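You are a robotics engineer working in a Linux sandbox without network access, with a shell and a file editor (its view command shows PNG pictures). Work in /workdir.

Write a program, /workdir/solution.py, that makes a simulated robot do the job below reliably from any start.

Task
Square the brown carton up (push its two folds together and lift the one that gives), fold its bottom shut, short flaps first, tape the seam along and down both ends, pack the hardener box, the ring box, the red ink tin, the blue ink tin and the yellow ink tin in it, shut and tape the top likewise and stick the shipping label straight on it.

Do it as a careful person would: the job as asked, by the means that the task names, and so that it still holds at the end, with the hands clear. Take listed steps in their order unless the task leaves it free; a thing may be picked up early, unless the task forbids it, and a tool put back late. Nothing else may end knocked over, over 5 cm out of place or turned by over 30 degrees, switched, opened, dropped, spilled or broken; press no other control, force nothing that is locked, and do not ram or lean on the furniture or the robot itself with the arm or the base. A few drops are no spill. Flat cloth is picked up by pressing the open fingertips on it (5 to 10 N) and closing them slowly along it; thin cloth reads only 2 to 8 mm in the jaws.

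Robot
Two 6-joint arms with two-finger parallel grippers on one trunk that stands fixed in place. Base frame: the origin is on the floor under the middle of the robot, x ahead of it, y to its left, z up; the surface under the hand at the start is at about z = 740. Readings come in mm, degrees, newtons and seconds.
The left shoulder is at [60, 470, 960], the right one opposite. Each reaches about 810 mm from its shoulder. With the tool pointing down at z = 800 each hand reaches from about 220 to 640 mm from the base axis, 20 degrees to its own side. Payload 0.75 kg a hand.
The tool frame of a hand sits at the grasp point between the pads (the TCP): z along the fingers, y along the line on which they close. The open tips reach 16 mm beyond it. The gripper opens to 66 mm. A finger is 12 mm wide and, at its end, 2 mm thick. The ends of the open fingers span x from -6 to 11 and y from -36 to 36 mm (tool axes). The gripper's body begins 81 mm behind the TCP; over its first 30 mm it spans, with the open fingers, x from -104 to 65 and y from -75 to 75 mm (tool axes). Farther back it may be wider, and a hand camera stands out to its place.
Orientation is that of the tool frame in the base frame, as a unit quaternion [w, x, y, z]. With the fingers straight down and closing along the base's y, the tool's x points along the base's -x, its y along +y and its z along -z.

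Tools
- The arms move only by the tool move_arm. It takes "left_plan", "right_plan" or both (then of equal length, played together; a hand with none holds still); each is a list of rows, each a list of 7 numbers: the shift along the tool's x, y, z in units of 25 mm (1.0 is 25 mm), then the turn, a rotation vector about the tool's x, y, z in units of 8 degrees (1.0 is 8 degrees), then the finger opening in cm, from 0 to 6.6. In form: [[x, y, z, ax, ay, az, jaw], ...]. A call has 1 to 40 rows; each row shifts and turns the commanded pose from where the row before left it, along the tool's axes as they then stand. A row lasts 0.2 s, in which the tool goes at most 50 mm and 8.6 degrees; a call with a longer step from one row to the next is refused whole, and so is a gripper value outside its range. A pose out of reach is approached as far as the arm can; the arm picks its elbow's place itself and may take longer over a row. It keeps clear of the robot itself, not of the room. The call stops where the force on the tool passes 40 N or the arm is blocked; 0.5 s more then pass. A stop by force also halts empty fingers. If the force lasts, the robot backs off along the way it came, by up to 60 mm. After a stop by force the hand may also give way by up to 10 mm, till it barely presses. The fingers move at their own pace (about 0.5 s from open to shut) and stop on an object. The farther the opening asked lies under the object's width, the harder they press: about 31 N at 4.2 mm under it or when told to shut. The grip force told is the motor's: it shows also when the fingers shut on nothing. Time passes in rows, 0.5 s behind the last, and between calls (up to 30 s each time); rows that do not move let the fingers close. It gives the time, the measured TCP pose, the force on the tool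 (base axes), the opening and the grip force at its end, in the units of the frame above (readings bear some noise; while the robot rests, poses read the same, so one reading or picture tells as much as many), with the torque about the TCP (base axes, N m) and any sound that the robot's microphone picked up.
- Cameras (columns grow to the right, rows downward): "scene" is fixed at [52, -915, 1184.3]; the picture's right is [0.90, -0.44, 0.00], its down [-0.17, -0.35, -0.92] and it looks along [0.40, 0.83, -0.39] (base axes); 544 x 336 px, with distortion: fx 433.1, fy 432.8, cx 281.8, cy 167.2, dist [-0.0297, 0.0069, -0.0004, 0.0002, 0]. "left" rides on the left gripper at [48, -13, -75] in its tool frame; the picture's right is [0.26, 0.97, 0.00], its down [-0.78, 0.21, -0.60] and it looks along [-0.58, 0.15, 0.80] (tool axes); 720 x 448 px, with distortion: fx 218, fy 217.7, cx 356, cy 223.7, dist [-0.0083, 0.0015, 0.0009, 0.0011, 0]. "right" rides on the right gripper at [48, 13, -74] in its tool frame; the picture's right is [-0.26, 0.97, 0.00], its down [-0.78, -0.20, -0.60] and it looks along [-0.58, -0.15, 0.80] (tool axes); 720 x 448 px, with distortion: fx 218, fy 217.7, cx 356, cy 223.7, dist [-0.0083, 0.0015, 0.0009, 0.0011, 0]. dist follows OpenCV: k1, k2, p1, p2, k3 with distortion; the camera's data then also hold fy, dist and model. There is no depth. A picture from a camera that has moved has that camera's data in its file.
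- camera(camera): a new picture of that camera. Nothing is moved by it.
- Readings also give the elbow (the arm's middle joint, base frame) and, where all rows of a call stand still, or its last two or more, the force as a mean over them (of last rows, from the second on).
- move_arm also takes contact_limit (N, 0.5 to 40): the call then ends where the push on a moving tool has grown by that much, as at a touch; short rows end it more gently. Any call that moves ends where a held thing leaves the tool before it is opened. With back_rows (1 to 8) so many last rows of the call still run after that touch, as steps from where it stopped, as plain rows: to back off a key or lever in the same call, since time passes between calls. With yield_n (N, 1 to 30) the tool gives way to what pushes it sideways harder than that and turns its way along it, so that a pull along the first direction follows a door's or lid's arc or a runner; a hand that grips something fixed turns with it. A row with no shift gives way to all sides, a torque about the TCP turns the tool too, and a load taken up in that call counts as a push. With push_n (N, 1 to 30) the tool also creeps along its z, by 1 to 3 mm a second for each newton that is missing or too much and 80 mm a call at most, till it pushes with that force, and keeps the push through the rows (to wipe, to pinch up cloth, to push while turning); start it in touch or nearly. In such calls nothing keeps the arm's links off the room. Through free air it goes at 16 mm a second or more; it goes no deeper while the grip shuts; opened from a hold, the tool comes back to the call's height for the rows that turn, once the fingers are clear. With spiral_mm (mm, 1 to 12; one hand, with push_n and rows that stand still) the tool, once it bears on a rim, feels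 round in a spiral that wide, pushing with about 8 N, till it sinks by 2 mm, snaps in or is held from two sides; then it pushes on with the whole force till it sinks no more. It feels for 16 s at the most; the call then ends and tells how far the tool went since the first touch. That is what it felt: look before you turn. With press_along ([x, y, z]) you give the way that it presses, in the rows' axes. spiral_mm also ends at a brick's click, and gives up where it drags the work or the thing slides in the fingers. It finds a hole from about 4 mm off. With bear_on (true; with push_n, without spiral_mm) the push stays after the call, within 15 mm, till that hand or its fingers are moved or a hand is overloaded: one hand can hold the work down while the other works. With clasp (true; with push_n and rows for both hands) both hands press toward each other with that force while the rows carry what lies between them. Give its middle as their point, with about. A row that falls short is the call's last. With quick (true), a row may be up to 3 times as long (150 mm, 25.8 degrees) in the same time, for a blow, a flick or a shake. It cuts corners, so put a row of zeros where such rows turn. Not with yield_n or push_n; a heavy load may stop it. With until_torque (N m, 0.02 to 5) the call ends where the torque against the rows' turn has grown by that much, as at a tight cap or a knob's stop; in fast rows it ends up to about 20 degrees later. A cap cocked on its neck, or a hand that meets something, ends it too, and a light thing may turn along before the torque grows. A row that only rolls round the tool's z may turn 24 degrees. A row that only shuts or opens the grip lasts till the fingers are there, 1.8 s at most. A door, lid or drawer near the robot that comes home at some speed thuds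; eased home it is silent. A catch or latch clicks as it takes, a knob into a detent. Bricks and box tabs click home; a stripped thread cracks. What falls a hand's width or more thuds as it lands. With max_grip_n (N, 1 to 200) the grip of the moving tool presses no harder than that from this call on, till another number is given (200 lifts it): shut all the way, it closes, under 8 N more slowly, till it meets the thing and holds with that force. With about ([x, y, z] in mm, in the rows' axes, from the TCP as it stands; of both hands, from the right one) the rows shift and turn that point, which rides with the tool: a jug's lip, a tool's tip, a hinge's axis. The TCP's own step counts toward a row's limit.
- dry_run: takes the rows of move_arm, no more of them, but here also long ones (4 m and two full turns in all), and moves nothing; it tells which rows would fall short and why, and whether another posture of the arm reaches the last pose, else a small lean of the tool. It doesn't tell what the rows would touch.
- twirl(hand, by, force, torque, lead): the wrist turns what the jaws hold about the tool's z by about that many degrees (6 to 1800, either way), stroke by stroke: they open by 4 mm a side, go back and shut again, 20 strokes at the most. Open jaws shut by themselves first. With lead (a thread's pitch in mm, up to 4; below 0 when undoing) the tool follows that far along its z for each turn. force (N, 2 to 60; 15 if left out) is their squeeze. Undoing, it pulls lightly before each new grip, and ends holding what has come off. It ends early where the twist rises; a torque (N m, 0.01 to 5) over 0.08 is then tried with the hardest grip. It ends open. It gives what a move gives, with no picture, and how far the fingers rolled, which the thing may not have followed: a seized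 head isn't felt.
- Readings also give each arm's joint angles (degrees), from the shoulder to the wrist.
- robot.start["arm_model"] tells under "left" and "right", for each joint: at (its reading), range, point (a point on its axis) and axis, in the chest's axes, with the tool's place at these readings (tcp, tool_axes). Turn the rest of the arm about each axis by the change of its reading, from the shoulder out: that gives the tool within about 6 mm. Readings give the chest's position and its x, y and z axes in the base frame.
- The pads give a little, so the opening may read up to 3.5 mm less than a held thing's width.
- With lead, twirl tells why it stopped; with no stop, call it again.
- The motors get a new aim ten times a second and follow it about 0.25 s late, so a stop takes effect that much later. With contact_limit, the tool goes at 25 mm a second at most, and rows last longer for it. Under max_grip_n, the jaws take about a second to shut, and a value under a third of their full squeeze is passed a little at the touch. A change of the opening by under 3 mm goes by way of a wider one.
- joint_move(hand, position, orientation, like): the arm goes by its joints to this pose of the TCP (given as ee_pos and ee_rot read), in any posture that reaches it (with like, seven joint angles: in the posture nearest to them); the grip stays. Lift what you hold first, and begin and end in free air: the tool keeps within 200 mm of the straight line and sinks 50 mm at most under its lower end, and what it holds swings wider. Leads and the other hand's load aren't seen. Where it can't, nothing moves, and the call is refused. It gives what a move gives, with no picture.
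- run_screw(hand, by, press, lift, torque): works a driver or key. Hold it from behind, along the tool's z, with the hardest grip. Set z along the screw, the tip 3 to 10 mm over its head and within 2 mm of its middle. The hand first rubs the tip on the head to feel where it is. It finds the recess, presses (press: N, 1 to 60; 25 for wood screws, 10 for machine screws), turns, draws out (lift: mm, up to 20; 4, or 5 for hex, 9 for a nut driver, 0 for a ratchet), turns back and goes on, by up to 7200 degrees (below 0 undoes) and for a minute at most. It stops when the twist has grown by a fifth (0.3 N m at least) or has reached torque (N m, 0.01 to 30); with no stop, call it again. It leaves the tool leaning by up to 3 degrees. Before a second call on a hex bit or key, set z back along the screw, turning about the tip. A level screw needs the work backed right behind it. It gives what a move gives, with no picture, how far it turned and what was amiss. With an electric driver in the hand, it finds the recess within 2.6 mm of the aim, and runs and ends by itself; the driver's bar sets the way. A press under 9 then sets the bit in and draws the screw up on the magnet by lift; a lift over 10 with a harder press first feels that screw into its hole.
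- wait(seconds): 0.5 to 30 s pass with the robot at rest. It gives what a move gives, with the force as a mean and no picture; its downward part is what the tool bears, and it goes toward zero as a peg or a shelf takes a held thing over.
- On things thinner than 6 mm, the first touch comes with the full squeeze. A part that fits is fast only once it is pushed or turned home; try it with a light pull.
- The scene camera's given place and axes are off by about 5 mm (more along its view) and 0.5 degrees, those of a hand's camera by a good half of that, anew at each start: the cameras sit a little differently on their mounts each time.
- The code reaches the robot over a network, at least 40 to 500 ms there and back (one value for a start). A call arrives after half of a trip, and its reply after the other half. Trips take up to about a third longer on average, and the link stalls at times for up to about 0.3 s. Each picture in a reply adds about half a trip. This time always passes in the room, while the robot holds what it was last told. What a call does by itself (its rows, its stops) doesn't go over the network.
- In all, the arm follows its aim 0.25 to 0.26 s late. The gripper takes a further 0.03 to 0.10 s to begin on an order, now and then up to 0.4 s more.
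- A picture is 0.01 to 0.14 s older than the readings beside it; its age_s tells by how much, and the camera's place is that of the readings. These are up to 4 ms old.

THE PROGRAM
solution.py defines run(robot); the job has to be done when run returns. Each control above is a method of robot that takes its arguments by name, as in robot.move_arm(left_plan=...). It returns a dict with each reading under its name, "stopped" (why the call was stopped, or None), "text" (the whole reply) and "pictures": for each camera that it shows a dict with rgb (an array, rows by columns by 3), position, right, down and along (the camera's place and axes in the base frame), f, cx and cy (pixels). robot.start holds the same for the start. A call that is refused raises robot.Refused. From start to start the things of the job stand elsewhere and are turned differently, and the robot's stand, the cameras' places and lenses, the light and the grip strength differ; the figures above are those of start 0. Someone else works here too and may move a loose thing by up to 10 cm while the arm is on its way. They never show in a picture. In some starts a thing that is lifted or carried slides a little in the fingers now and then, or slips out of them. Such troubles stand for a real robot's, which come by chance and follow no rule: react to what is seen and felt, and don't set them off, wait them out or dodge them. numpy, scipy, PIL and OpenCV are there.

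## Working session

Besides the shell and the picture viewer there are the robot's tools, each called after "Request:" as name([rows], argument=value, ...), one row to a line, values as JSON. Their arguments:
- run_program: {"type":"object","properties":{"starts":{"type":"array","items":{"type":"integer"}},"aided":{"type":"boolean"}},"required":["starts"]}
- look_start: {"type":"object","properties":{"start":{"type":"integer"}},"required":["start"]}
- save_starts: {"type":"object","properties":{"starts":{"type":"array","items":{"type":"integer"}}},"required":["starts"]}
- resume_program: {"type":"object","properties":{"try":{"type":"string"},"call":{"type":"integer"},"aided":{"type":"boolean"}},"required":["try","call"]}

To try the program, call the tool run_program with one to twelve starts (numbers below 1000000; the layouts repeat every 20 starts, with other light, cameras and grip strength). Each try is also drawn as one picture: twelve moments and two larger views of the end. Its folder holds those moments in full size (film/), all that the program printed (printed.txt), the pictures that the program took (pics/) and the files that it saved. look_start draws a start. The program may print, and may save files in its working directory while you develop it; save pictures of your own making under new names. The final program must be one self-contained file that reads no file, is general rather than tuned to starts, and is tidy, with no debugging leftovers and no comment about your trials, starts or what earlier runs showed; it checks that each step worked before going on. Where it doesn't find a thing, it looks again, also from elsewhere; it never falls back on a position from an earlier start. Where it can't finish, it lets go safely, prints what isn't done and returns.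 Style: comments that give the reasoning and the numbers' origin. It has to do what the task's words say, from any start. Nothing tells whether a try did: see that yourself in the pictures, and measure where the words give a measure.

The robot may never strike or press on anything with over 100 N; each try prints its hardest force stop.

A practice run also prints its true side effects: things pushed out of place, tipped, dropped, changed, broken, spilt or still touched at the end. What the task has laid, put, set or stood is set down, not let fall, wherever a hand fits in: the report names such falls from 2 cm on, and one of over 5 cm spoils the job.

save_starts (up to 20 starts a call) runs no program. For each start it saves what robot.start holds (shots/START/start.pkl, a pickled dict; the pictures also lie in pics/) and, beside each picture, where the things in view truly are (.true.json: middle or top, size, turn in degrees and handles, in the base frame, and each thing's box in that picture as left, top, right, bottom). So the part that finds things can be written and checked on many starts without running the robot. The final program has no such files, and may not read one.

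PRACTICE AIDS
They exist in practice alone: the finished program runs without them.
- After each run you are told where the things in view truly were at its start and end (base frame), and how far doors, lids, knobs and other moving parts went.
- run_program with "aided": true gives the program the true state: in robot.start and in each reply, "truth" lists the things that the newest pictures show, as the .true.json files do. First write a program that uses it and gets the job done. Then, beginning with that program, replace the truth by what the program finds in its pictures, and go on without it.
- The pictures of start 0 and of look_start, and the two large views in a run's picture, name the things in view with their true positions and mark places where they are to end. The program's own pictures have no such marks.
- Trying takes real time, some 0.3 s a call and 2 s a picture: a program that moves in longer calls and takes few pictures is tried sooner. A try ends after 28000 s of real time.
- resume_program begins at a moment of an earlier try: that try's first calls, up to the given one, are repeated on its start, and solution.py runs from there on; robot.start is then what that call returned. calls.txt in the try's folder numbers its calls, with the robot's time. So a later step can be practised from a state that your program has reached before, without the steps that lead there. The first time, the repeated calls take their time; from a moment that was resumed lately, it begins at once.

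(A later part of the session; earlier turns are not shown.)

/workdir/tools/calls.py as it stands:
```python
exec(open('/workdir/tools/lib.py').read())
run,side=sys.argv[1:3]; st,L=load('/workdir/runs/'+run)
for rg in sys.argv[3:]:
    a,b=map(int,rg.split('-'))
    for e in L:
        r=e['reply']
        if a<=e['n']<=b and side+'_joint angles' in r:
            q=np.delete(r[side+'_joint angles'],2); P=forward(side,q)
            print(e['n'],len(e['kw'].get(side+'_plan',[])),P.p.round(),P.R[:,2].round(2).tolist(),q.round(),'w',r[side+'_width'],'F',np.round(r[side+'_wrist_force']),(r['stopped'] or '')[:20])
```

```bash
cd /workdir && python3 tools/calls.py 088_start44 right 275-282 | cut -c1-170; grep -H "gun down" runs/08[28]_start*/dev.txt | sed -e 's/.*start\([0-9]*\).*R err/\1 /' | tr '\n' ';' | cut -c1-2000; echo; for s in 45 47 50; do grep -A14 "TROUBLE" runs/088_start$s/dev.txt | grep -E "TROUBLE|find|pick the|lay the|get at|heard" | sed -e 's/<run_path.*//' | cut -c1-150; done
```

```text
275 2 [ 360. -552.  881.] [0.63, 0.13, -0.77] [-32.  -8. 149.  74.  28.  75.] w 21.5 F [-3.  1. -4.] 
276 2 [ 360. -549.  878.] [0.62, 0.14, -0.77] [-31.  -8. 149.  74.  27.  76.] w 21.5 F [-2.  1. -2.] 
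278 8 [ 357. -547.  819.] [0.63, 0.13, -0.76] [-31.   6. 153. 110.  28.  35.] w 21.5 F [ 2.  0. -1.] 
279 9 [ 364. -550.  761.] [0.66, 0.13, -0.74] [-32.  24. 151. 134.  39.   8.] w 21.5 F [-7.  1. 17.] 
280 1 [ 363. -547.  760.] [0.65, 0.14, -0.75] [-31.  24. 151. 133.  39.   8.] w 35.1 F [0. 1. 0.] stopped in row 1 (ri
281 7 [ 358. -556.  855.] [0.63, 0.12, -0.77] [-32.  -3. 151.  89.  26.  58.] w 50.3 F [-1.  0. -2.] 
35 [ 5.9 -1.7  2.9] F[-4. -1.  5.] w22;35 [6.7 0.4 2.5] F[-8.  1. 12.] w22;36 [ 9.9 -2.6  4.6] F[-8. -0. 20.] w22;37 [-0.9  1.4 -4. ] F[-3.  0.  2.] w22;37 [-0.2  1.9 -3. ] F[-4.  0.  3.] w22;38 [3.3 1.9 0.8] F[-3.  1.  2.] w22;38 [-2.   0.4 -2.9] F[-4.  2. 12.] w20;runs/082_start38/dev.txt:[542 917s]  . lay the tape gun down 18.50 P[ 494. -454.  740.]z[0.0, 0.0, 1.0]y45 [ -7.  -5.  95.  -0.  91. 128.];38 [ 1.3 -1.5  1.5] F[-3.  0.  5.] w22;39 [3.  3.  0.9] F[-2. -1.  6.] w22;39 [ 4.3 -1.   1.6] F[-4.  1.  7.] w22;51 [2.1 1.8 2.1] F[-7.  2. 11.] w22;51 [1.5 0.5 2.7] F[-7.  1. 11.] w22;51 [4.  3.8 2.5] F[-7.  1. 13.] w22;52 [0.6 1.4 1. ] F[-5. -1.  7.] w22;runs/082_start52/dev.txt:[615 1126s]  . lay the tape gun down 19.50 P[ 591. -571.  740.]z[0.0, 0.0, 1.0]y15 [-13.  13.  71.  -0.  95. 152.];52 [0.9 0.1 1.1] F[-7.  0. 12.] w22;53 [ 6.6 -0.9  2.4] F[-10.   0.  19.] w22;53 [ 3.2 -2.3  2.4] F[-8.  0. 18.] w22;40 [-0.6  0.8 -2.1] F[-3.  2.  1.] w22;40 [-0.4 -0.6 -2.6] F[-3.  1.  1.] w22;41 [-3.5  1.9 -2.4] F[-3.  0.  1.] w22;41 [ 3.9  6.7 -0.4] F[-3.  0.  2.] w22;42 [1.7 2.5 0.5] F[-3. -0.  3.] w22;42 [ 1.1  2.9 -0.2] F[-5. -0.  9.] w22;43 [ 1.   1.9 -1.9] F[-3.  1.  4.] w22;43 [ 2.5  2.5 -1.4] F[-4.  0.  5.] w22;44 [7.2 6.7 0.9] F[-7.  1. 17.] w22;44 [5.  3.7 0.5] F[-7.  0. 15.] w22;runs/088_start45/dev.txt:[259 451s]  . lay the tape gun down 19.00 P[ 575.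 -509.  740.]z[0.0, 0.0, 1.0]y30 [ -9.   9.  77.  -0.  94. 141.];45 [1.6 1.1 2.3] F[-6.  0. 12.] w22;runs/088_start45/dev.txt:[657 1147s]  . lay the tape gun down 20.00 P[ 590. -634.  740.]z[0.0, 0.0, 1.0]y0 [-17.  17.  66.   0.  97. -17.];45 [-0.2 -0.5  1.7] F[-4.  2.  7.] w22;46 [ 2.7  3.2 -1.1] F[-3.  1.  6.] w22;46 [7.4 5.2 2.7] F[-5.  1. 10.] w22;47 [7.2 0.4 1.1] F[-2. -0.  3.] w22;runs/088_start47/dev.txt:[542 1017s]  . lay the tape gun down 19.50 P[ 591. -571.  740.]z[0.0, 0.0, 1.0]y15 [-13.  13.  71.  -0.  95. 152.];47 [1.5 0.3 0.6] F[-3. -0.  5.] w22;48 [0.1 0.9 0.2] F[-5.  2. 10.] w22;48 [2.7 3.2 0.6] F[-6.

[239 413s] TROUBLE line  done tape_end tape_seam travel follow 
[245 419s]  . find 0.75 P[ 582. -261.  740.]z[0.0, 0.0, 1.0]y117
[248 422s]  . find 0.35 P[ 708. -319.  740.]z[0.0, 0.0, 1.0]y-3
[250 428s]  . find 0.57 P[ 687. -321.  740.]z[0.0, 0.0, 1.0]y4
[250 428s]  . pick the tape gun up 11.00 -10 180 -12 [-166.1    5.8  291. ] [-0. 40. 69. -4. 56. 66.]
[259 451s]  . lay the tape gun down 19.00 P[ 575. -509.  740.]z[0.0, 0.0, 1.0]y30 [ -9.   9.  77.  -0.  94. 141.]
[268 477s]  . find 0.76 P[ 583. -505.  736.]z[0.0, -0.01, 1.0]y30
[641 1118s] TROUBLE line  done tape_end put_gun_back travel follow 
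[647 1124s]  . find 0.78 P[ 493. -339.  881.]z[-0.97, -0.24, 0.04]y103
[647 1124s]  . pick the tape gun up 15.00 0 90 0 [-72.6  13.6 290.6] [ -10.   29.   86.   -1.   67. -114.]
[657 1147s]  . lay the tape gun down 20.00 P[ 590. -634.  740.]z[0.0, 0.0, 1.0]y0 [-17.  17.  66.   0.  97. -17.]
[666 1175s]  . find 0.78 P[ 570. -750.  740.]z[0.0, 0.0, 1.0]y-23
[528 985s] TROUBLE line  done tape_end tape_seam travel follow 
[534 994s]  . find 0.92 P[ 592. -525.  740.]z[0.0, 0.0, 1.0]y65
[534 994s]  . pick the tape gun up 15.00 0 180 0 [-70.8  45.7 291. ] [-33.  30.  84.   0.  66.  82.]
[542 1017s]  . lay the tape gun down 19.50 P[ 591. -571.  740.]z[0.0, 0.0, 1.0]y15 [-13.  13.  71.  -0.  95. 152.]
[551 1044s]  . find 0.88 P[ 595. -583.  740.]z[0.0, 0.0, 1.0]y12
[234 422s] TROUBLE line  done tape_end put_gun_back travel follow 
[240 428s]  . find 0.78 P[ 393. -299.  882.]z[-0.84, -0.54, 0.02]y122
[240 428s]  . pick the tape gun up 15.00 0 90 0 [-48.6   2.9 291.3] [  -3.   22.   98.   -1.   61. -125.]
[251 452s]  . lay the tape gun down 20.00 P[ 590. -634.  740.]z[0.0, 0.0, 1.0]y0 [-17.  17.  66.   0.  97. -17.]
[260 482s]  . find 0.92 P[ 574. -733.  740.]z[0.0, 0.0, 1.0]y-22
```

```bash
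cd /workdir && wc -l src/*.py
```

```text
   175 src/a_geom.py
   278 src/b_robot.py
   122 src/c_view.py
   224 src/d_room.py
   140 src/dev.py
    77 src/e_carton.py
   183 src/f_fit.py
   172 src/g_things.py
   260 src/h_survey.py
   181 src/i_items.py
   179 src/j_square.py
   126 src/k_turn.py
   115 src/l_flaps.py
   247 src/m_gun.py
   182 src/m_tape.py
   140 src/n_pack.py
   170 src/o_label.py
   103 src/p_job.py
  3074 total
```

```bash
cd /workdir && cat src/m_gun.py
```

```text
# ----------------------------------------------------------------------------------------------
# Handling the tape gun, with the right hand
# ----------------------------------------------------------------------------------------------

ROLLER, ROLLER_RADIUS = vec(0, 0, 31), 12.0
GUN_WEIGHT = vec(-120, 45, 29)              # where its 4 N act
TAIL = vec(-240, 34, 29)                    # held here, it swings freely between the fingers
# The tool in the gun's frame, taken as flat as the table allows. Lifted, the gun then swings in
# the jaws by up to 20 degrees, at which its handle bears on the hand.
GUN_TAKEN = Pose((-203, 33.5, 22), axes(X * sin(38) - Z * cos(38), X))
GUN_SWUNG = [GUN_TAKEN.turned(rot_y(-swing), GUN_TAKEN @ (12 * Z)) for swing in (2, 11, 20)]
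GUN_BALLS = np.array([(0, 0, 15, 14), (0, 0, 43, 14), (-35, 15, 19, 25), (-105.5, 59, 29, 60)]
                     + [(x, 34, 29, 20) for x in (-185, -215, -245, -278)], float)


def gun_balls(grip):
    return np.column_stack([grip.inv() @ GUN_BALLS[:, :3], GUN_BALLS[:, 3]])


def holds_gun(arm):
    return 15 < arm.width < 38      # its handle measures 22 by 34


def sight_gun(bench, cameras=(), guesses=None):
    """Find where the gun sits in the jaws and, with other cameras, where the loaded hand is."""
    rig, arm, options = bench.rig, bench.rig.right, []
    if not holds_gun(arm):
        raise Slipped(bench.gun)
    own, others = rig.look("right"), [rig.look(camera) for camera in cameras]
    own.free[:] = 1
    for guess in guesses or [bench.gun_grip]:
        def in_hand(numbers):
            return Pose(numbers[:3], from_rotvec(numbers[3:6])) @ guess.inv()

        def parts(numbers):
            read = own.tool @ in_hand(numbers)
            true = read.moved(numbers[6:])
            return [([own], "red", [read @ HUB, read @ HANDLE_FRONT]), (others[:1], "red", [true @ HUB, true @ HANDLE]),
                    (others[1:], "red", [true @ HANDLE]), (others[1:], "tape", [true @ ROLL])]

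        numbers, agreement = fit(parts, np.r_[np.zeros(6), bench.gun_shift], [8, 2, 8, 3, 6, 3, 5, 5, 5],
                                 bench.carton.but(upper=[90] * 4).blocks, reaches=(14, 9, 5, 3))
        options.append((agreement, in_hand(numbers).inv(), numbers[6:]))
    agreement, grip, shift = roomiest(options)
    note("gun in hand", (agreement, grip.p, atan2(grip.R[0, 2], -grip.R[2, 2]), grip.inv() @ ROLLER, shift))
    if agreement < 0.5 and not guesses:
        return sight_gun(bench, cameras, GUN_SWUNG)
    bench.gun_grip, bench.gun_shift, arm.held = grip, shift, gun_balls(grip)
    arm.touch_point, arm.load_point = grip.inv() @ ROLLER, grip.inv() @ GUN_WEIGHT


def gun_grasp(bench, pose):
    """The room to take the gun where it lies, and the tool there: steeper near the robot's stand.
    It must lie on its plate with its head pointing away from the robot."""
    arm, options, above = bench.rig.right, [], (pose @ GUN_TAKEN).moved(90 * Z)
    for steeper in range(0, 40, 6):
        grasp = pose @ GUN_TAKEN.turned(rot_y(steeper), GUN_TAKEN @ (6 * Z))
        room = ease(arm, [above, above.toward(grasp, 0.5), grasp], bench.blocks(bench.gun), 50, near=inverse("right", above))[0]
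        options.append((min(room, 12) - steeper / 10, grasp))
    room, grasp = roomiest(options)
    lies_well = pose.R[2, 2] > 0.99 and pose.p[2] < TABLE + 10 and cos(pose.yaw - homeward(arm, grasp.p)) < -0.25
    return room if lies_well else -np.inf, grasp


def on_tail(gun, lean, hold):
    """The jaws on the handle's tail, closing along a line that is turned by `hold` round it from the
    gun's y. The tool comes from above and leans away from the head."""
    across = gun.R @ rot_x(hold) @ Y
    down = unit(across[2] * across - Z)
    along = rot(across, lean * np.sign(np.cross(across, down) @ gun.R[:, 0])) @ down
    return touching(gun @ TAIL, axes(along, np.cross(across, along)), PAD)


def laying_gun(gun, hold):
    """The tool as the hanging gun is swung head first toward its place and goes down round its roller.
    Held by the handle's edges it lands on its roll's rim, and is then rolled over till it tips."""
    on_edge = hold % 180
    way = [on_tail(gun, lean, hold - on_edge).moved(ahead * gun.R[:, 0] + up * Z) for lean, ahead, up in
           ((0, 130, 290), (25, 160, 280), (50, 190, 270), (50, 190, 230), (45, 120, 200), (35, 60, 150), (22, 20, 85), (12, 2, 15))]
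    return way + [on_tail(gun, 10, hold - part * on_edge).moved(on_edge / 15 * Z) for part in (0.85, 0.7, 0.55, 0.4)]


def laying_plan(bench, hold):
    """The room to lay the hanging gun down where it can be taken, that place and the first joint angles."""
    blocks, options = bench.blocks(bench.gun), []
    for place in product((300, 350, 400), (-600, -520, -440, -360), range(-45, 46, 15)):
        pose = on_table(*place) @ Pose(TAIL * (-1, -1, 0))
        way = laying_gun(pose, hold)
        room, q = ease(bench.rig.right, [*way, way[-1].ahead(-80)], blocks, 30)
        if room > 0:
            swept = block(pose, (-292, 70), (-30, 115), (0, 60))
            room = min(room, gap_of_blocks([swept], blocks), gun_grasp(bench, pose)[0] + 8)
        options.append((room - abs(place[2]) / 30, pose, q))
    return roomiest(options)


def lay_gun_down(bench):
    rig, arm = bench.rig, bench.rig.right
    pose, q = best([laying_plan(bench, bench.gun_hangs)], "lay the tape gun down", -3)
    travel(rig, bench.blocks(bench.gun), right=q - arm.error(q))
    way = laying_gun(pose, bench.gun_hangs)
    rig.move(right=way[:-4], step=10)
    bench.gun.pose, bench.gun_hangs, arm.load, arm.held = pose, 0, 0.0, None
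    rig.move(right=way[-4:], step=6, turn=3)
    rig.grip(arm, OPEN)
    rig.move(right=way[-1].ahead(-80), step=12)
    bench.find(bench.gun)


def nudge_gun(bench):
    """With shut fingers, draw a gun that cannot be gripped where it lies toward the free middle of
    the hand's reach: by pressing on its roll, else by pushing the side of its handle."""
    rig, arm, gun, options = bench.rig, bench.rig.right, bench.gun, []
    wheel, across = gun.pose @ ROLL.mean(0), heading(gun.pose.yaw + 90)
    inward = unit((vec(430, -440, 0) - wheel) * (1, 1, 0))
    across *= np.sign(across @ inward)
    strokes = [(wheel + 27 * Z, 90 * inward, 12), (gun.pose @ TAIL - 30 * across, 110 * across, 0)]
    for start, shift, push in strokes[int(abs(gun.pose.R[2, 2]) < 0.9):]:
        for lean, swerve, spin in product((-10, 10, 30) if push else (10, 30, 50), (0, -40, 40), range(0, 360, 45)):
            R = attitude(lean, homeward(arm, start) + swerve, spin)
            first, last = touching(start, R), touching(start + shift, R)
            way = [first.moved(60 * Z), first.moved(8 * Z), Press(first, -push * Z), Press(last, -push * Z), last.moved(60 * Z)]
            room, q = ease(arm, way, bench.blocks(gun), 0, touched=gun.blocks)
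            options.append((min(room, 8 + push - lean / 20 - abs(swerve) / 40), way, q))
    way, q = best(options, "get at the tape gun", -2)
    rig.grip(arm, 0, max_grip_n=15)
    travel(rig, bench.blocks(), right=q - arm.error(q))
    if bench.stayed(gun, [rig.look("right"), rig.look("scene")], within=20):
        rig.move(right=way, step=6)
        bench.find(gun)


def hang_plan(bench):
    """The room to lift the gun by its tail, the tool's lean and hold, the lift and the first joint angles."""
    gun, options = bench.gun, []
    home = (SHOULDER["right"] - gun.pose @ TAIL) * (1, 1, 0)
    lift = (TABLE + 320 - (gun.pose @ TAIL)[2]) * Z + (np.linalg.norm(home) - 350) / 1.5 * unit(home)
    for hold in (90, 180, 270, 360):
        if abs((gun.pose.R @ rot_x(hold))[2, 1]) < 0.75:
            laying_room = laying_plan(bench, hold)[0]
            for lean, askew in product(range(-20, 41, 10), (0, -12, 12)):
                grasp = on_tail(gun.pose, lean, hold + askew)
                way = [grasp.ahead(-90), *(grasp.moved(part * lift) for part in (0, 0.3, 0.65, 1))]
                room, q = ease(bench.rig.right, way, bench.blocks(gun), touched=gun.blocks)
                options.append((min(room, laying_room, 15 - abs(lean) / 10 - abs(askew) / 4), lean, hold, askew, lift, q))
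    return roomiest(options)


def hang_gun(bench):
    """Lift a gun that cannot be taken as it lies by its tail, so that it hangs head down."""
    rig, arm, gun, plan = bench.rig, bench.rig.right, bench.gun, hang_plan(bench)
    if plan[0] < 2:
        return nudge_gun(bench)
    lean, hold, askew, lift, q = best([plan], "pick the tape gun up")
    arm.jaw = OPEN
    travel(rig, bench.blocks(), right=q - arm.error(q))
    if not bench.stayed(gun, [rig.look("right"), rig.look("scene")], within=20):
        return
    grasp = on_tail(gun.pose, lean, hold + askew)
    if close_on_gun(rig, [grasp.ahead(-35), grasp], 16):       # at half the grip it hangs within 20 degrees of plumb
        bench.gun_hangs, arm.load, arm.load_point = hold, 4.0, PAD
        rig.move(right=grasp.moved(lift), step=10)
        arm.held = np.array([(0, 0, 140, 70), (0, 0, 220, 40)], float)
        if not holds_gun(arm):
            raise Slipped(gun)


def close_on_gun(rig, approach, force):
    """Go in and grip. If the hand does not get there or finds no handle, it goes back, open."""
    arm, start = rig.right, rig.right.goal
    for goal in approach:
        if rig.move(right=goal, step=10) or np.linalg.norm(arm.pose.p - goal.p) > 14:
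            break
        rig.settle(arm)
    if np.linalg.norm(arm.pose.p - approach[-1].p) < 7:
        rig.grip(arm, 0, max_grip_n=force)
    if not holds_gun(arm):
        rig.grip(arm, OPEN)
        rig.move(right=start)
    return holds_gun(arm)


def grasp_gun(bench):
    rig, arm, gun = bench.rig, bench.rig.right, bench.gun
    arm.jaw = 50
    travel(rig, bench.blocks(), right=(gun.pose @ GUN_TAKEN).moved(90 * Z))
    if not bench.stayed(gun, [rig.look("right"), rig.look("scene")]):
        return
    if not bench.gun_fallen and np.linalg.norm(gun.pose @ GUN_WEIGHT - bench.gun_home @ GUN_WEIGHT) > 35:
        bench.gun_home = gun.pose           # someone has put it there
    grasp, flat = gun_grasp(bench, gun.pose)[1], gun.pose @ GUN_TAKEN
    if close_on_gun(rig, [grasp.moved(35 * Z), grasp], 200):
        bench.gun_grip, arm.load, arm.load_point = GUN_SWUNG[1], 4.0, GUN_TAKEN.inv() @ GUN_WEIGHT
        rig.move(right=flat.moved(80 * Z), step=10, turn=3)
        rig.move(right=flat.moved(120 * Z))
        sight_gun(bench, guesses=GUN_SWUNG)


def gun_slid(bench):
    """How far the jaws are from where they should hold the handle, in the gun's frame."""
    return bench.gun_grip @ (12 * Z) - GUN_TAKEN @ (12 * Z)


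def take_gun(bench):
    """From however it lies. If it has slid in the jaws by a third of its handle's height, it is taken anew."""
    for _ in range(16):
        if bench.gun_hangs:
            lay_gun_down(bench)
        elif not bench.rig.right.load:
            (grasp_gun if gun_grasp(bench, bench.gun.pose)[0] > 0 else hang_gun)(bench)
        elif gun_slid(bench)[2] > 10:
            put_gun_back(bench)
        else:
            return
    raise Trouble("the tape gun could not be picked up")


def put_gun_back(bench):
    """Its head meets the table first, and it swings back in the jaws as the hand goes on down."""
    rig, arm, gun = bench.rig, bench.rig.right, bench.gun
    gun.pose = bench.gun_home
    travel(rig, bench.blocks(gun), right=(gun.pose @ GUN_TAKEN).moved((115 + max(gun_slid(bench)[2], 0)) * Z))
    rig.settle(arm)
    sight_gun(bench)
    grasp, flat = (pose.moved(gun.pose.R @ gun_slid(bench)) for pose in (gun_grasp(bench, gun.pose)[1], gun.pose @ GUN_TAKEN))
    rig.move(right=flat.moved(60 * Z), step=8)
    if not holds_gun(arm):
        raise Slipped(gun)
    arm.load, arm.held, arm.touch_point = 0.0, None, TIP * Z
    rig.move(right=[grasp.moved(10 * Z), Press(grasp, -3 * Z)], step=8, turn=3)
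    tell("gun down")
    rig.grip(arm, 50)
    rig.move(right=[arm.pose.moved(35 * Z), flat.moved(90 * Z)], step=15)
    bench.gun_fallen = not bench.stayed(gun, [rig.look("right"), rig.look("scene")], within=25)


def find_fallen_gun(bench):
    rig, arm = bench.rig, bench.rig.right
    bench.gun.pose = on_table(*(arm.pose @ arm.load_point)[:2], 0) @ Pose(GUN_WEIGHT * (-1, -1, 0))
    arm.load, arm.held, arm.touch_point, bench.gun_hangs, bench.gun_fallen = 0.0, None, TIP * Z, 0, True
    rig.grip(arm, OPEN)
    bench.find(bench.gun)
    for neighbour in (bench.leaflet, bench.feeder):
        if gap_of_blocks(bench.gun.blocks, neighbour.blocks) < 5:
            bench.find(neighbour)
```

```bash
cd /workdir && cat src/b_robot.py
```

```text
# ----------------------------------------------------------------------------------------------
# The arms
# ----------------------------------------------------------------------------------------------

SIDES = ("left", "right")
OPEN = 66.0
TIP = 16.0                      # the fingertips lie this far beyond the TCP
HEEL, TOE = vec(-3.5, 0, TIP), vec(8, 0, TIP)       # their two corners

# A joint stops short of its command by its friction (degrees, from command minus reading in slow
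# free moves); the two lifting joints also hang a little below it.
FRICTION = vec(0.22, 0.6, 0.52, 0.15, 0.12, 0.35)
DROOP = vec(0, -0.2, -0.1, 0, 0, 0)
# Degrees that a joint gives per N m (command minus reading against the force, pushing on things).
COMPLIANCE = vec(0.75, 0.28, 0.25, 0.55, 0.33, 3.0)


class Trouble(Exception):
    """A step could not be done."""


class Slipped(Trouble):
    """A thing has left the hand."""

    def __init__(self, thing):
        super().__init__(f"the {thing.name} slipped out of the hand")


def gravity_torques(side, q):
    """N m about each joint from the weight of three links of about 0.8 kg."""
    tool, points, joint_axes = chain(side, q)
    shoulder, elbow, wrist = points[1:4]
    middles = [(1, shoulder + 0.72 * (elbow - shoulder)), (2, elbow + 0.62 * (wrist - elbow)),
               (5, wrist + 0.5 * (tool.p - wrist))]
    torques = np.zeros(6)
    for last, middle in middles:
        about = (np.cross((middle - points) / 1000, -8.0 * Z) * joint_axes).sum(1)
        torques[:last + 1] += about[:last + 1]
    return torques


def camera_pose(picture):
    return Pose(picture["position"], axes(picture["along"], picture["right"]))


class Arm:
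    """One arm. `pose` and `goal` are where the tool truly is and is meant to be; `aim` is the
    pose that the robot has been commanded, which leads the goal by the friction and by `bias`."""

    def __init__(self, side, reply):
        self.side = side
        self.offsets = np.zeros(6)          # true joint angle minus reading
        self.sag = np.zeros(6)              # the same, per N m of the arm's weight
        self.base = Pose()                  # how the whole arm is off its given place
        self.bias = np.zeros(6)
        self.lead = np.zeros(6)
        self.touch_point = TIP * Z          # where the tool touches the work (tool frame)
        self.load, self.load_point = 0.0, np.zeros(3)
        self.held = None                    # balls round what the hand holds (tool frame)
        self.fixtures = ROBOT_BLOCKS        # what it must always keep clear of
        self.jaw = OPEN
        self.read(reply)
        self.restart()
        self.eye = self.aim.inv() @ camera_pose(reply["pictures"][side])

    def read(self, reply):
        """The tool's pose reads steadier than the joint angles, so these only pick the posture."""
        s = self.side
        tool = Pose(reply[s + "_ee_pos"], Rotation.from_quat(np.roll(reply[s + "_ee_rot"], -1)).as_matrix())
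        angles = np.delete(np.array(reply[s + "_joint angles"], float), 2)
        off = forward(s, angles)
        twist = np.r_[np.degrees(tool.p - off.p) / 1000, rotvec(tool.R @ off.R.T)]
        self.q = angles + np.linalg.pinv(jacobian(s, angles), 0.01) @ twist
        self.force = np.array(reply.get(s + "_mean force", reply[s + "_wrist_force"]), float)
        self.width = reply[s + "_width"]

    def restart(self):
        """After a stop the robot takes the measured pose as its command."""
        self.goal_q = self.q.copy()
        self.push = np.zeros(3)
        self.aim = forward(self.side, self.q)

    def error(self, q):
        return self.offsets + self.sag * gravity_torques(self.side, q)

    def true(self, q):
        return self.base @ forward(self.side, q + self.error(q))

    @property
    def pose(self):
        return self.true(self.q)

    @property
    def goal(self):
        return self.true(self.goal_q)

    def joints_for(self, pose, near=None):
        q = inverse(self.side, self.base.inv() @ pose, near)
        return q - self.error(q)

    def give(self, q, force, at):
        """How far the joints give when the tool's point `at` pushes with a force."""
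        lever = forward(self.side, q).R @ at / 1000
        return COMPLIANCE * (jacobian(self.side, q).T @ np.r_[force, np.cross(lever, force)])

    def shortfall(self):
        """What the touch point lacks of its goal (mm), and the push that would make up for it."""
        lack = self.goal @ self.touch_point - self.pose @ self.touch_point
        here = forward(self.side, self.q) @ self.touch_point
        yields = np.column_stack([forward(self.side, self.q + self.give(self.q, force, self.touch_point))
                                  @ self.touch_point - here for force in (X, Y, Z)])
        # The added 1 mm/N keeps the push small along a stretched arm, which hardly yields.
        return lack, np.linalg.solve(yields + np.eye(3), lack)

    def row_to(self, q, push):
        """The row that takes the command on to joint angles q, pushing with a force."""
        self.lead = np.clip(self.lead + 4 * (q - self.goal_q), -FRICTION, FRICTION)
        self.goal_q, self.push = q, push
        ahead = (self.lead + DROOP + self.bias + self.give(q, push, self.touch_point)
                 + self.give(q, self.load * Z, self.load_point))
        step = self.aim.inv() @ forward(self.side, q + ahead)
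        step = Pose().toward(step, 1 / max(1, np.linalg.norm(step.p) / 49, np.linalg.norm(rotvec(step.R)) / 8.5))
        self.aim = self.aim @ step
        return [*map(float, step.p / 25), *map(float, rotvec(step.R) / 8), self.jaw / 10]


class Press(Pose):
    """A goal at which the tool also pushes with a force (N, base axes)."""

    def __init__(self, pose, force):
        super().__init__(pose.p, pose.R)
        self.force = np.array(force, float)


class Swing:
    """A goal that is reached by turning the joints evenly, not along a straight line."""

    def __init__(self, pose, near=None):
        self.pose, self.near = pose, near


class Rig:
    def __init__(self, robot):
        self.robot = robot
        self.arms = {side: Arm(side, robot.start) for side in SIDES}
        self.left, self.right = self.arms["left"], self.arms["right"]
        self.mounts = {camera: Pose() for camera in (*SIDES, "scene")}      # true pose in the told one
        self.white = {camera: np.full(3, 200.0) for camera in self.mounts}  # the table's colour
        self.heard = ""

    def leg(self, arm, q, goal, count):
        """Joint angles of `count` rows from q to a goal."""
        parts = np.arange(1, count + 1) / count
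        if isinstance(goal, Swing):
            goal = arm.joints_for(goal.pose, goal.near)
        if not isinstance(goal, Pose):
            return [q + part * (goal - q) for part in parts]
        start, track = arm.true(q), []
        for part in parts:
            q = q + wrap(arm.joints_for(start.toward(goal, part), q) - q)
            # A joint that would go a little past its range waits at its end.
            within = np.clip(q, JOINT_MIN + 2, JOINT_MAX - 2)
            track.append(within if np.abs(within - q).max() < 15 else q)
        return track

    def move(self, left=None, right=None, step=36.0, turn=6.5, **options):
        """Take one or both hands through their goals together, by at most `step` mm and `turn`
        degrees a row (the rest up to the robot's 50 mm and 8.6 degrees is for the friction lead).
        Gives the reason if the robot stopped on the way."""
        ways = {self.arms[s]: w if isinstance(w, list) else [w]
                for s, w in zip(SIDES, (left, right)) if w is not None}
        tracks = {arm: [(arm.goal_q, arm.push)] for arm in ways}
        for k in range(max(map(len, ways.values()))):
            goals = {arm: way[min(k, len(way) - 1)] for arm, way in ways.items()}
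            pushes = {arm: getattr(goal, "force", np.zeros(3)) for arm, goal in goals.items()}
            count = int(1 + max(np.linalg.norm(pushes[arm] - tracks[arm][-1][1]) for arm in ways) // 5)
            while True:
                legs = {arm: self.leg(arm, tracks[arm][-1][0], goals[arm], count) for arm in ways}
                excess = 0.0
                for arm, leg in legs.items():
                    poses = [forward(arm.side, q) for q in [tracks[arm][-1][0]] + leg]
                    for a, b in zip(poses, poses[1:]):
                        excess = max(excess, np.linalg.norm(b.p - a.p) / step,
                                     np.linalg.norm(rotvec(a.R.T @ b.R)) / turn)
                if excess <= 1.02:
                    break
                count = max(count + 1, int(count * excess))
            for arm, leg in legs.items():
                tracks[arm] += zip(leg, np.linspace(tracks[arm][-1][1], pushes[arm], count + 1)[1:])
        for arm, track in tracks.items():
            worst = min((q for q, _ in track[1:]), key=joint_margin)
            if joint_margin(worst) < 0.5:
                raise Trouble(f"the {arm.side} arm does not reach that far")
        first = 1
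        while first < len(track):
            stopped = self.send({arm: track[first:first + 40] for arm, track in tracks.items()}, options)
            if not stopped:
                first += 40
            elif "left the tool" in stopped and all(arm.held is None for arm in tracks):
                # The robot also stops when a flap gives way between the jaws.
                first += int(re.search(r"row (\d+)", stopped)[1])
            else:
                return stopped
        return None

    def work(self, limit=8.0, within=5.0, step=10.0, **ways):
        """Like move, against work that resists: the arms yield by up to 7 mm a newton, so after
        each goal they push harder, by `limit` N at most, toward what they lack of it."""
        extra = {side: np.zeros(3) for side in ways}
        for goals in zip(*ways.values()):
            for _ in range(3):
                self.move(step=step, **{side: Press(goal, getattr(goal, "force", 0) + extra[side])
                                        for side, goal in zip(ways, goals)})
                worst = 0.0
                for side in ways:
                    lack, push = self.arms[side].shortfall()
                    worst = max(worst, np.linalg.norm(lack))
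                    extra[side] += 0.9 * push
                    extra[side] /= max(1, np.linalg.norm(extra[side]) / limit)
                note("work", (worst, *extra.values()))
                if worst < within:
                    break
        return worst

    def send(self, tracks, options):
        before = {arm: (arm.aim, arm.goal_q, arm.push) for arm in tracks}
        plans = {arm.side + "_plan": [arm.row_to(*row) for row in track] for arm, track in tracks.items()}
        try:
            reply = self.robot.move_arm(**plans, **options)
        except self.robot.Refused as refusal:
            for arm in tracks:
                arm.aim, arm.goal_q, arm.push = before[arm]
            raise Trouble(f"a move was refused ({refusal})")
        for arm in self.arms.values():
            arm.read(reply)
        self.heard += str(reply.get("heard", ""))
        stopped = reply["stopped"] or ("out of reach" if "out of reach" in reply["text"] else None)
        if stopped:
            for arm in self.arms.values():
                arm.restart()
        return stopped

    def by_joints(self, arm, q):
        aim = forward(arm.side, q)
        try:
            arm.read(self.robot.joint_move(hand=arm.side, position=aim.p.tolist(), like=np.insert(q, 2, 0).tolist(),
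                                           orientation=np.roll(Rotation.from_matrix(aim.R).as_quat(), 1).tolist()))
        except self.robot.Refused as refusal:
            raise Trouble(f"a move was refused ({refusal})")
        arm.aim, arm.goal_q = aim, q

    def stay(self, arm, rows=1, **options):
        return self.send({arm: [(arm.goal_q, arm.push)] * rows}, options)

    def settle(self, *arms, within=2.0, tries=2):
        """In free air: make up for what the joints still lack of their goal."""
        for _ in range(tries):
            off = [arm for arm in arms if np.linalg.norm(arm.pose.p - arm.goal.p) > within
                   or np.abs(arm.q - arm.goal_q).max() > 0.4 * within]
            if not off:
                return
            tracks = {}
            for arm in off:
                lack = arm.goal_q - arm.q
                arm.bias += 0.6 * np.clip(lack, -4, 4)
                tracks[arm] = [(arm.q + lack / 2, arm.push), (arm.goal_q, arm.push)]
                arm.goal_q = arm.q
            self.send(tracks, {})

    def grip(self, arm, opening, **options):
        arm.jaw = opening
        self.stay(arm, **options)
        return arm.width

    def look(self, camera):
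        return View(self, camera, self.robot.camera(camera=camera)["pictures"][camera])
```

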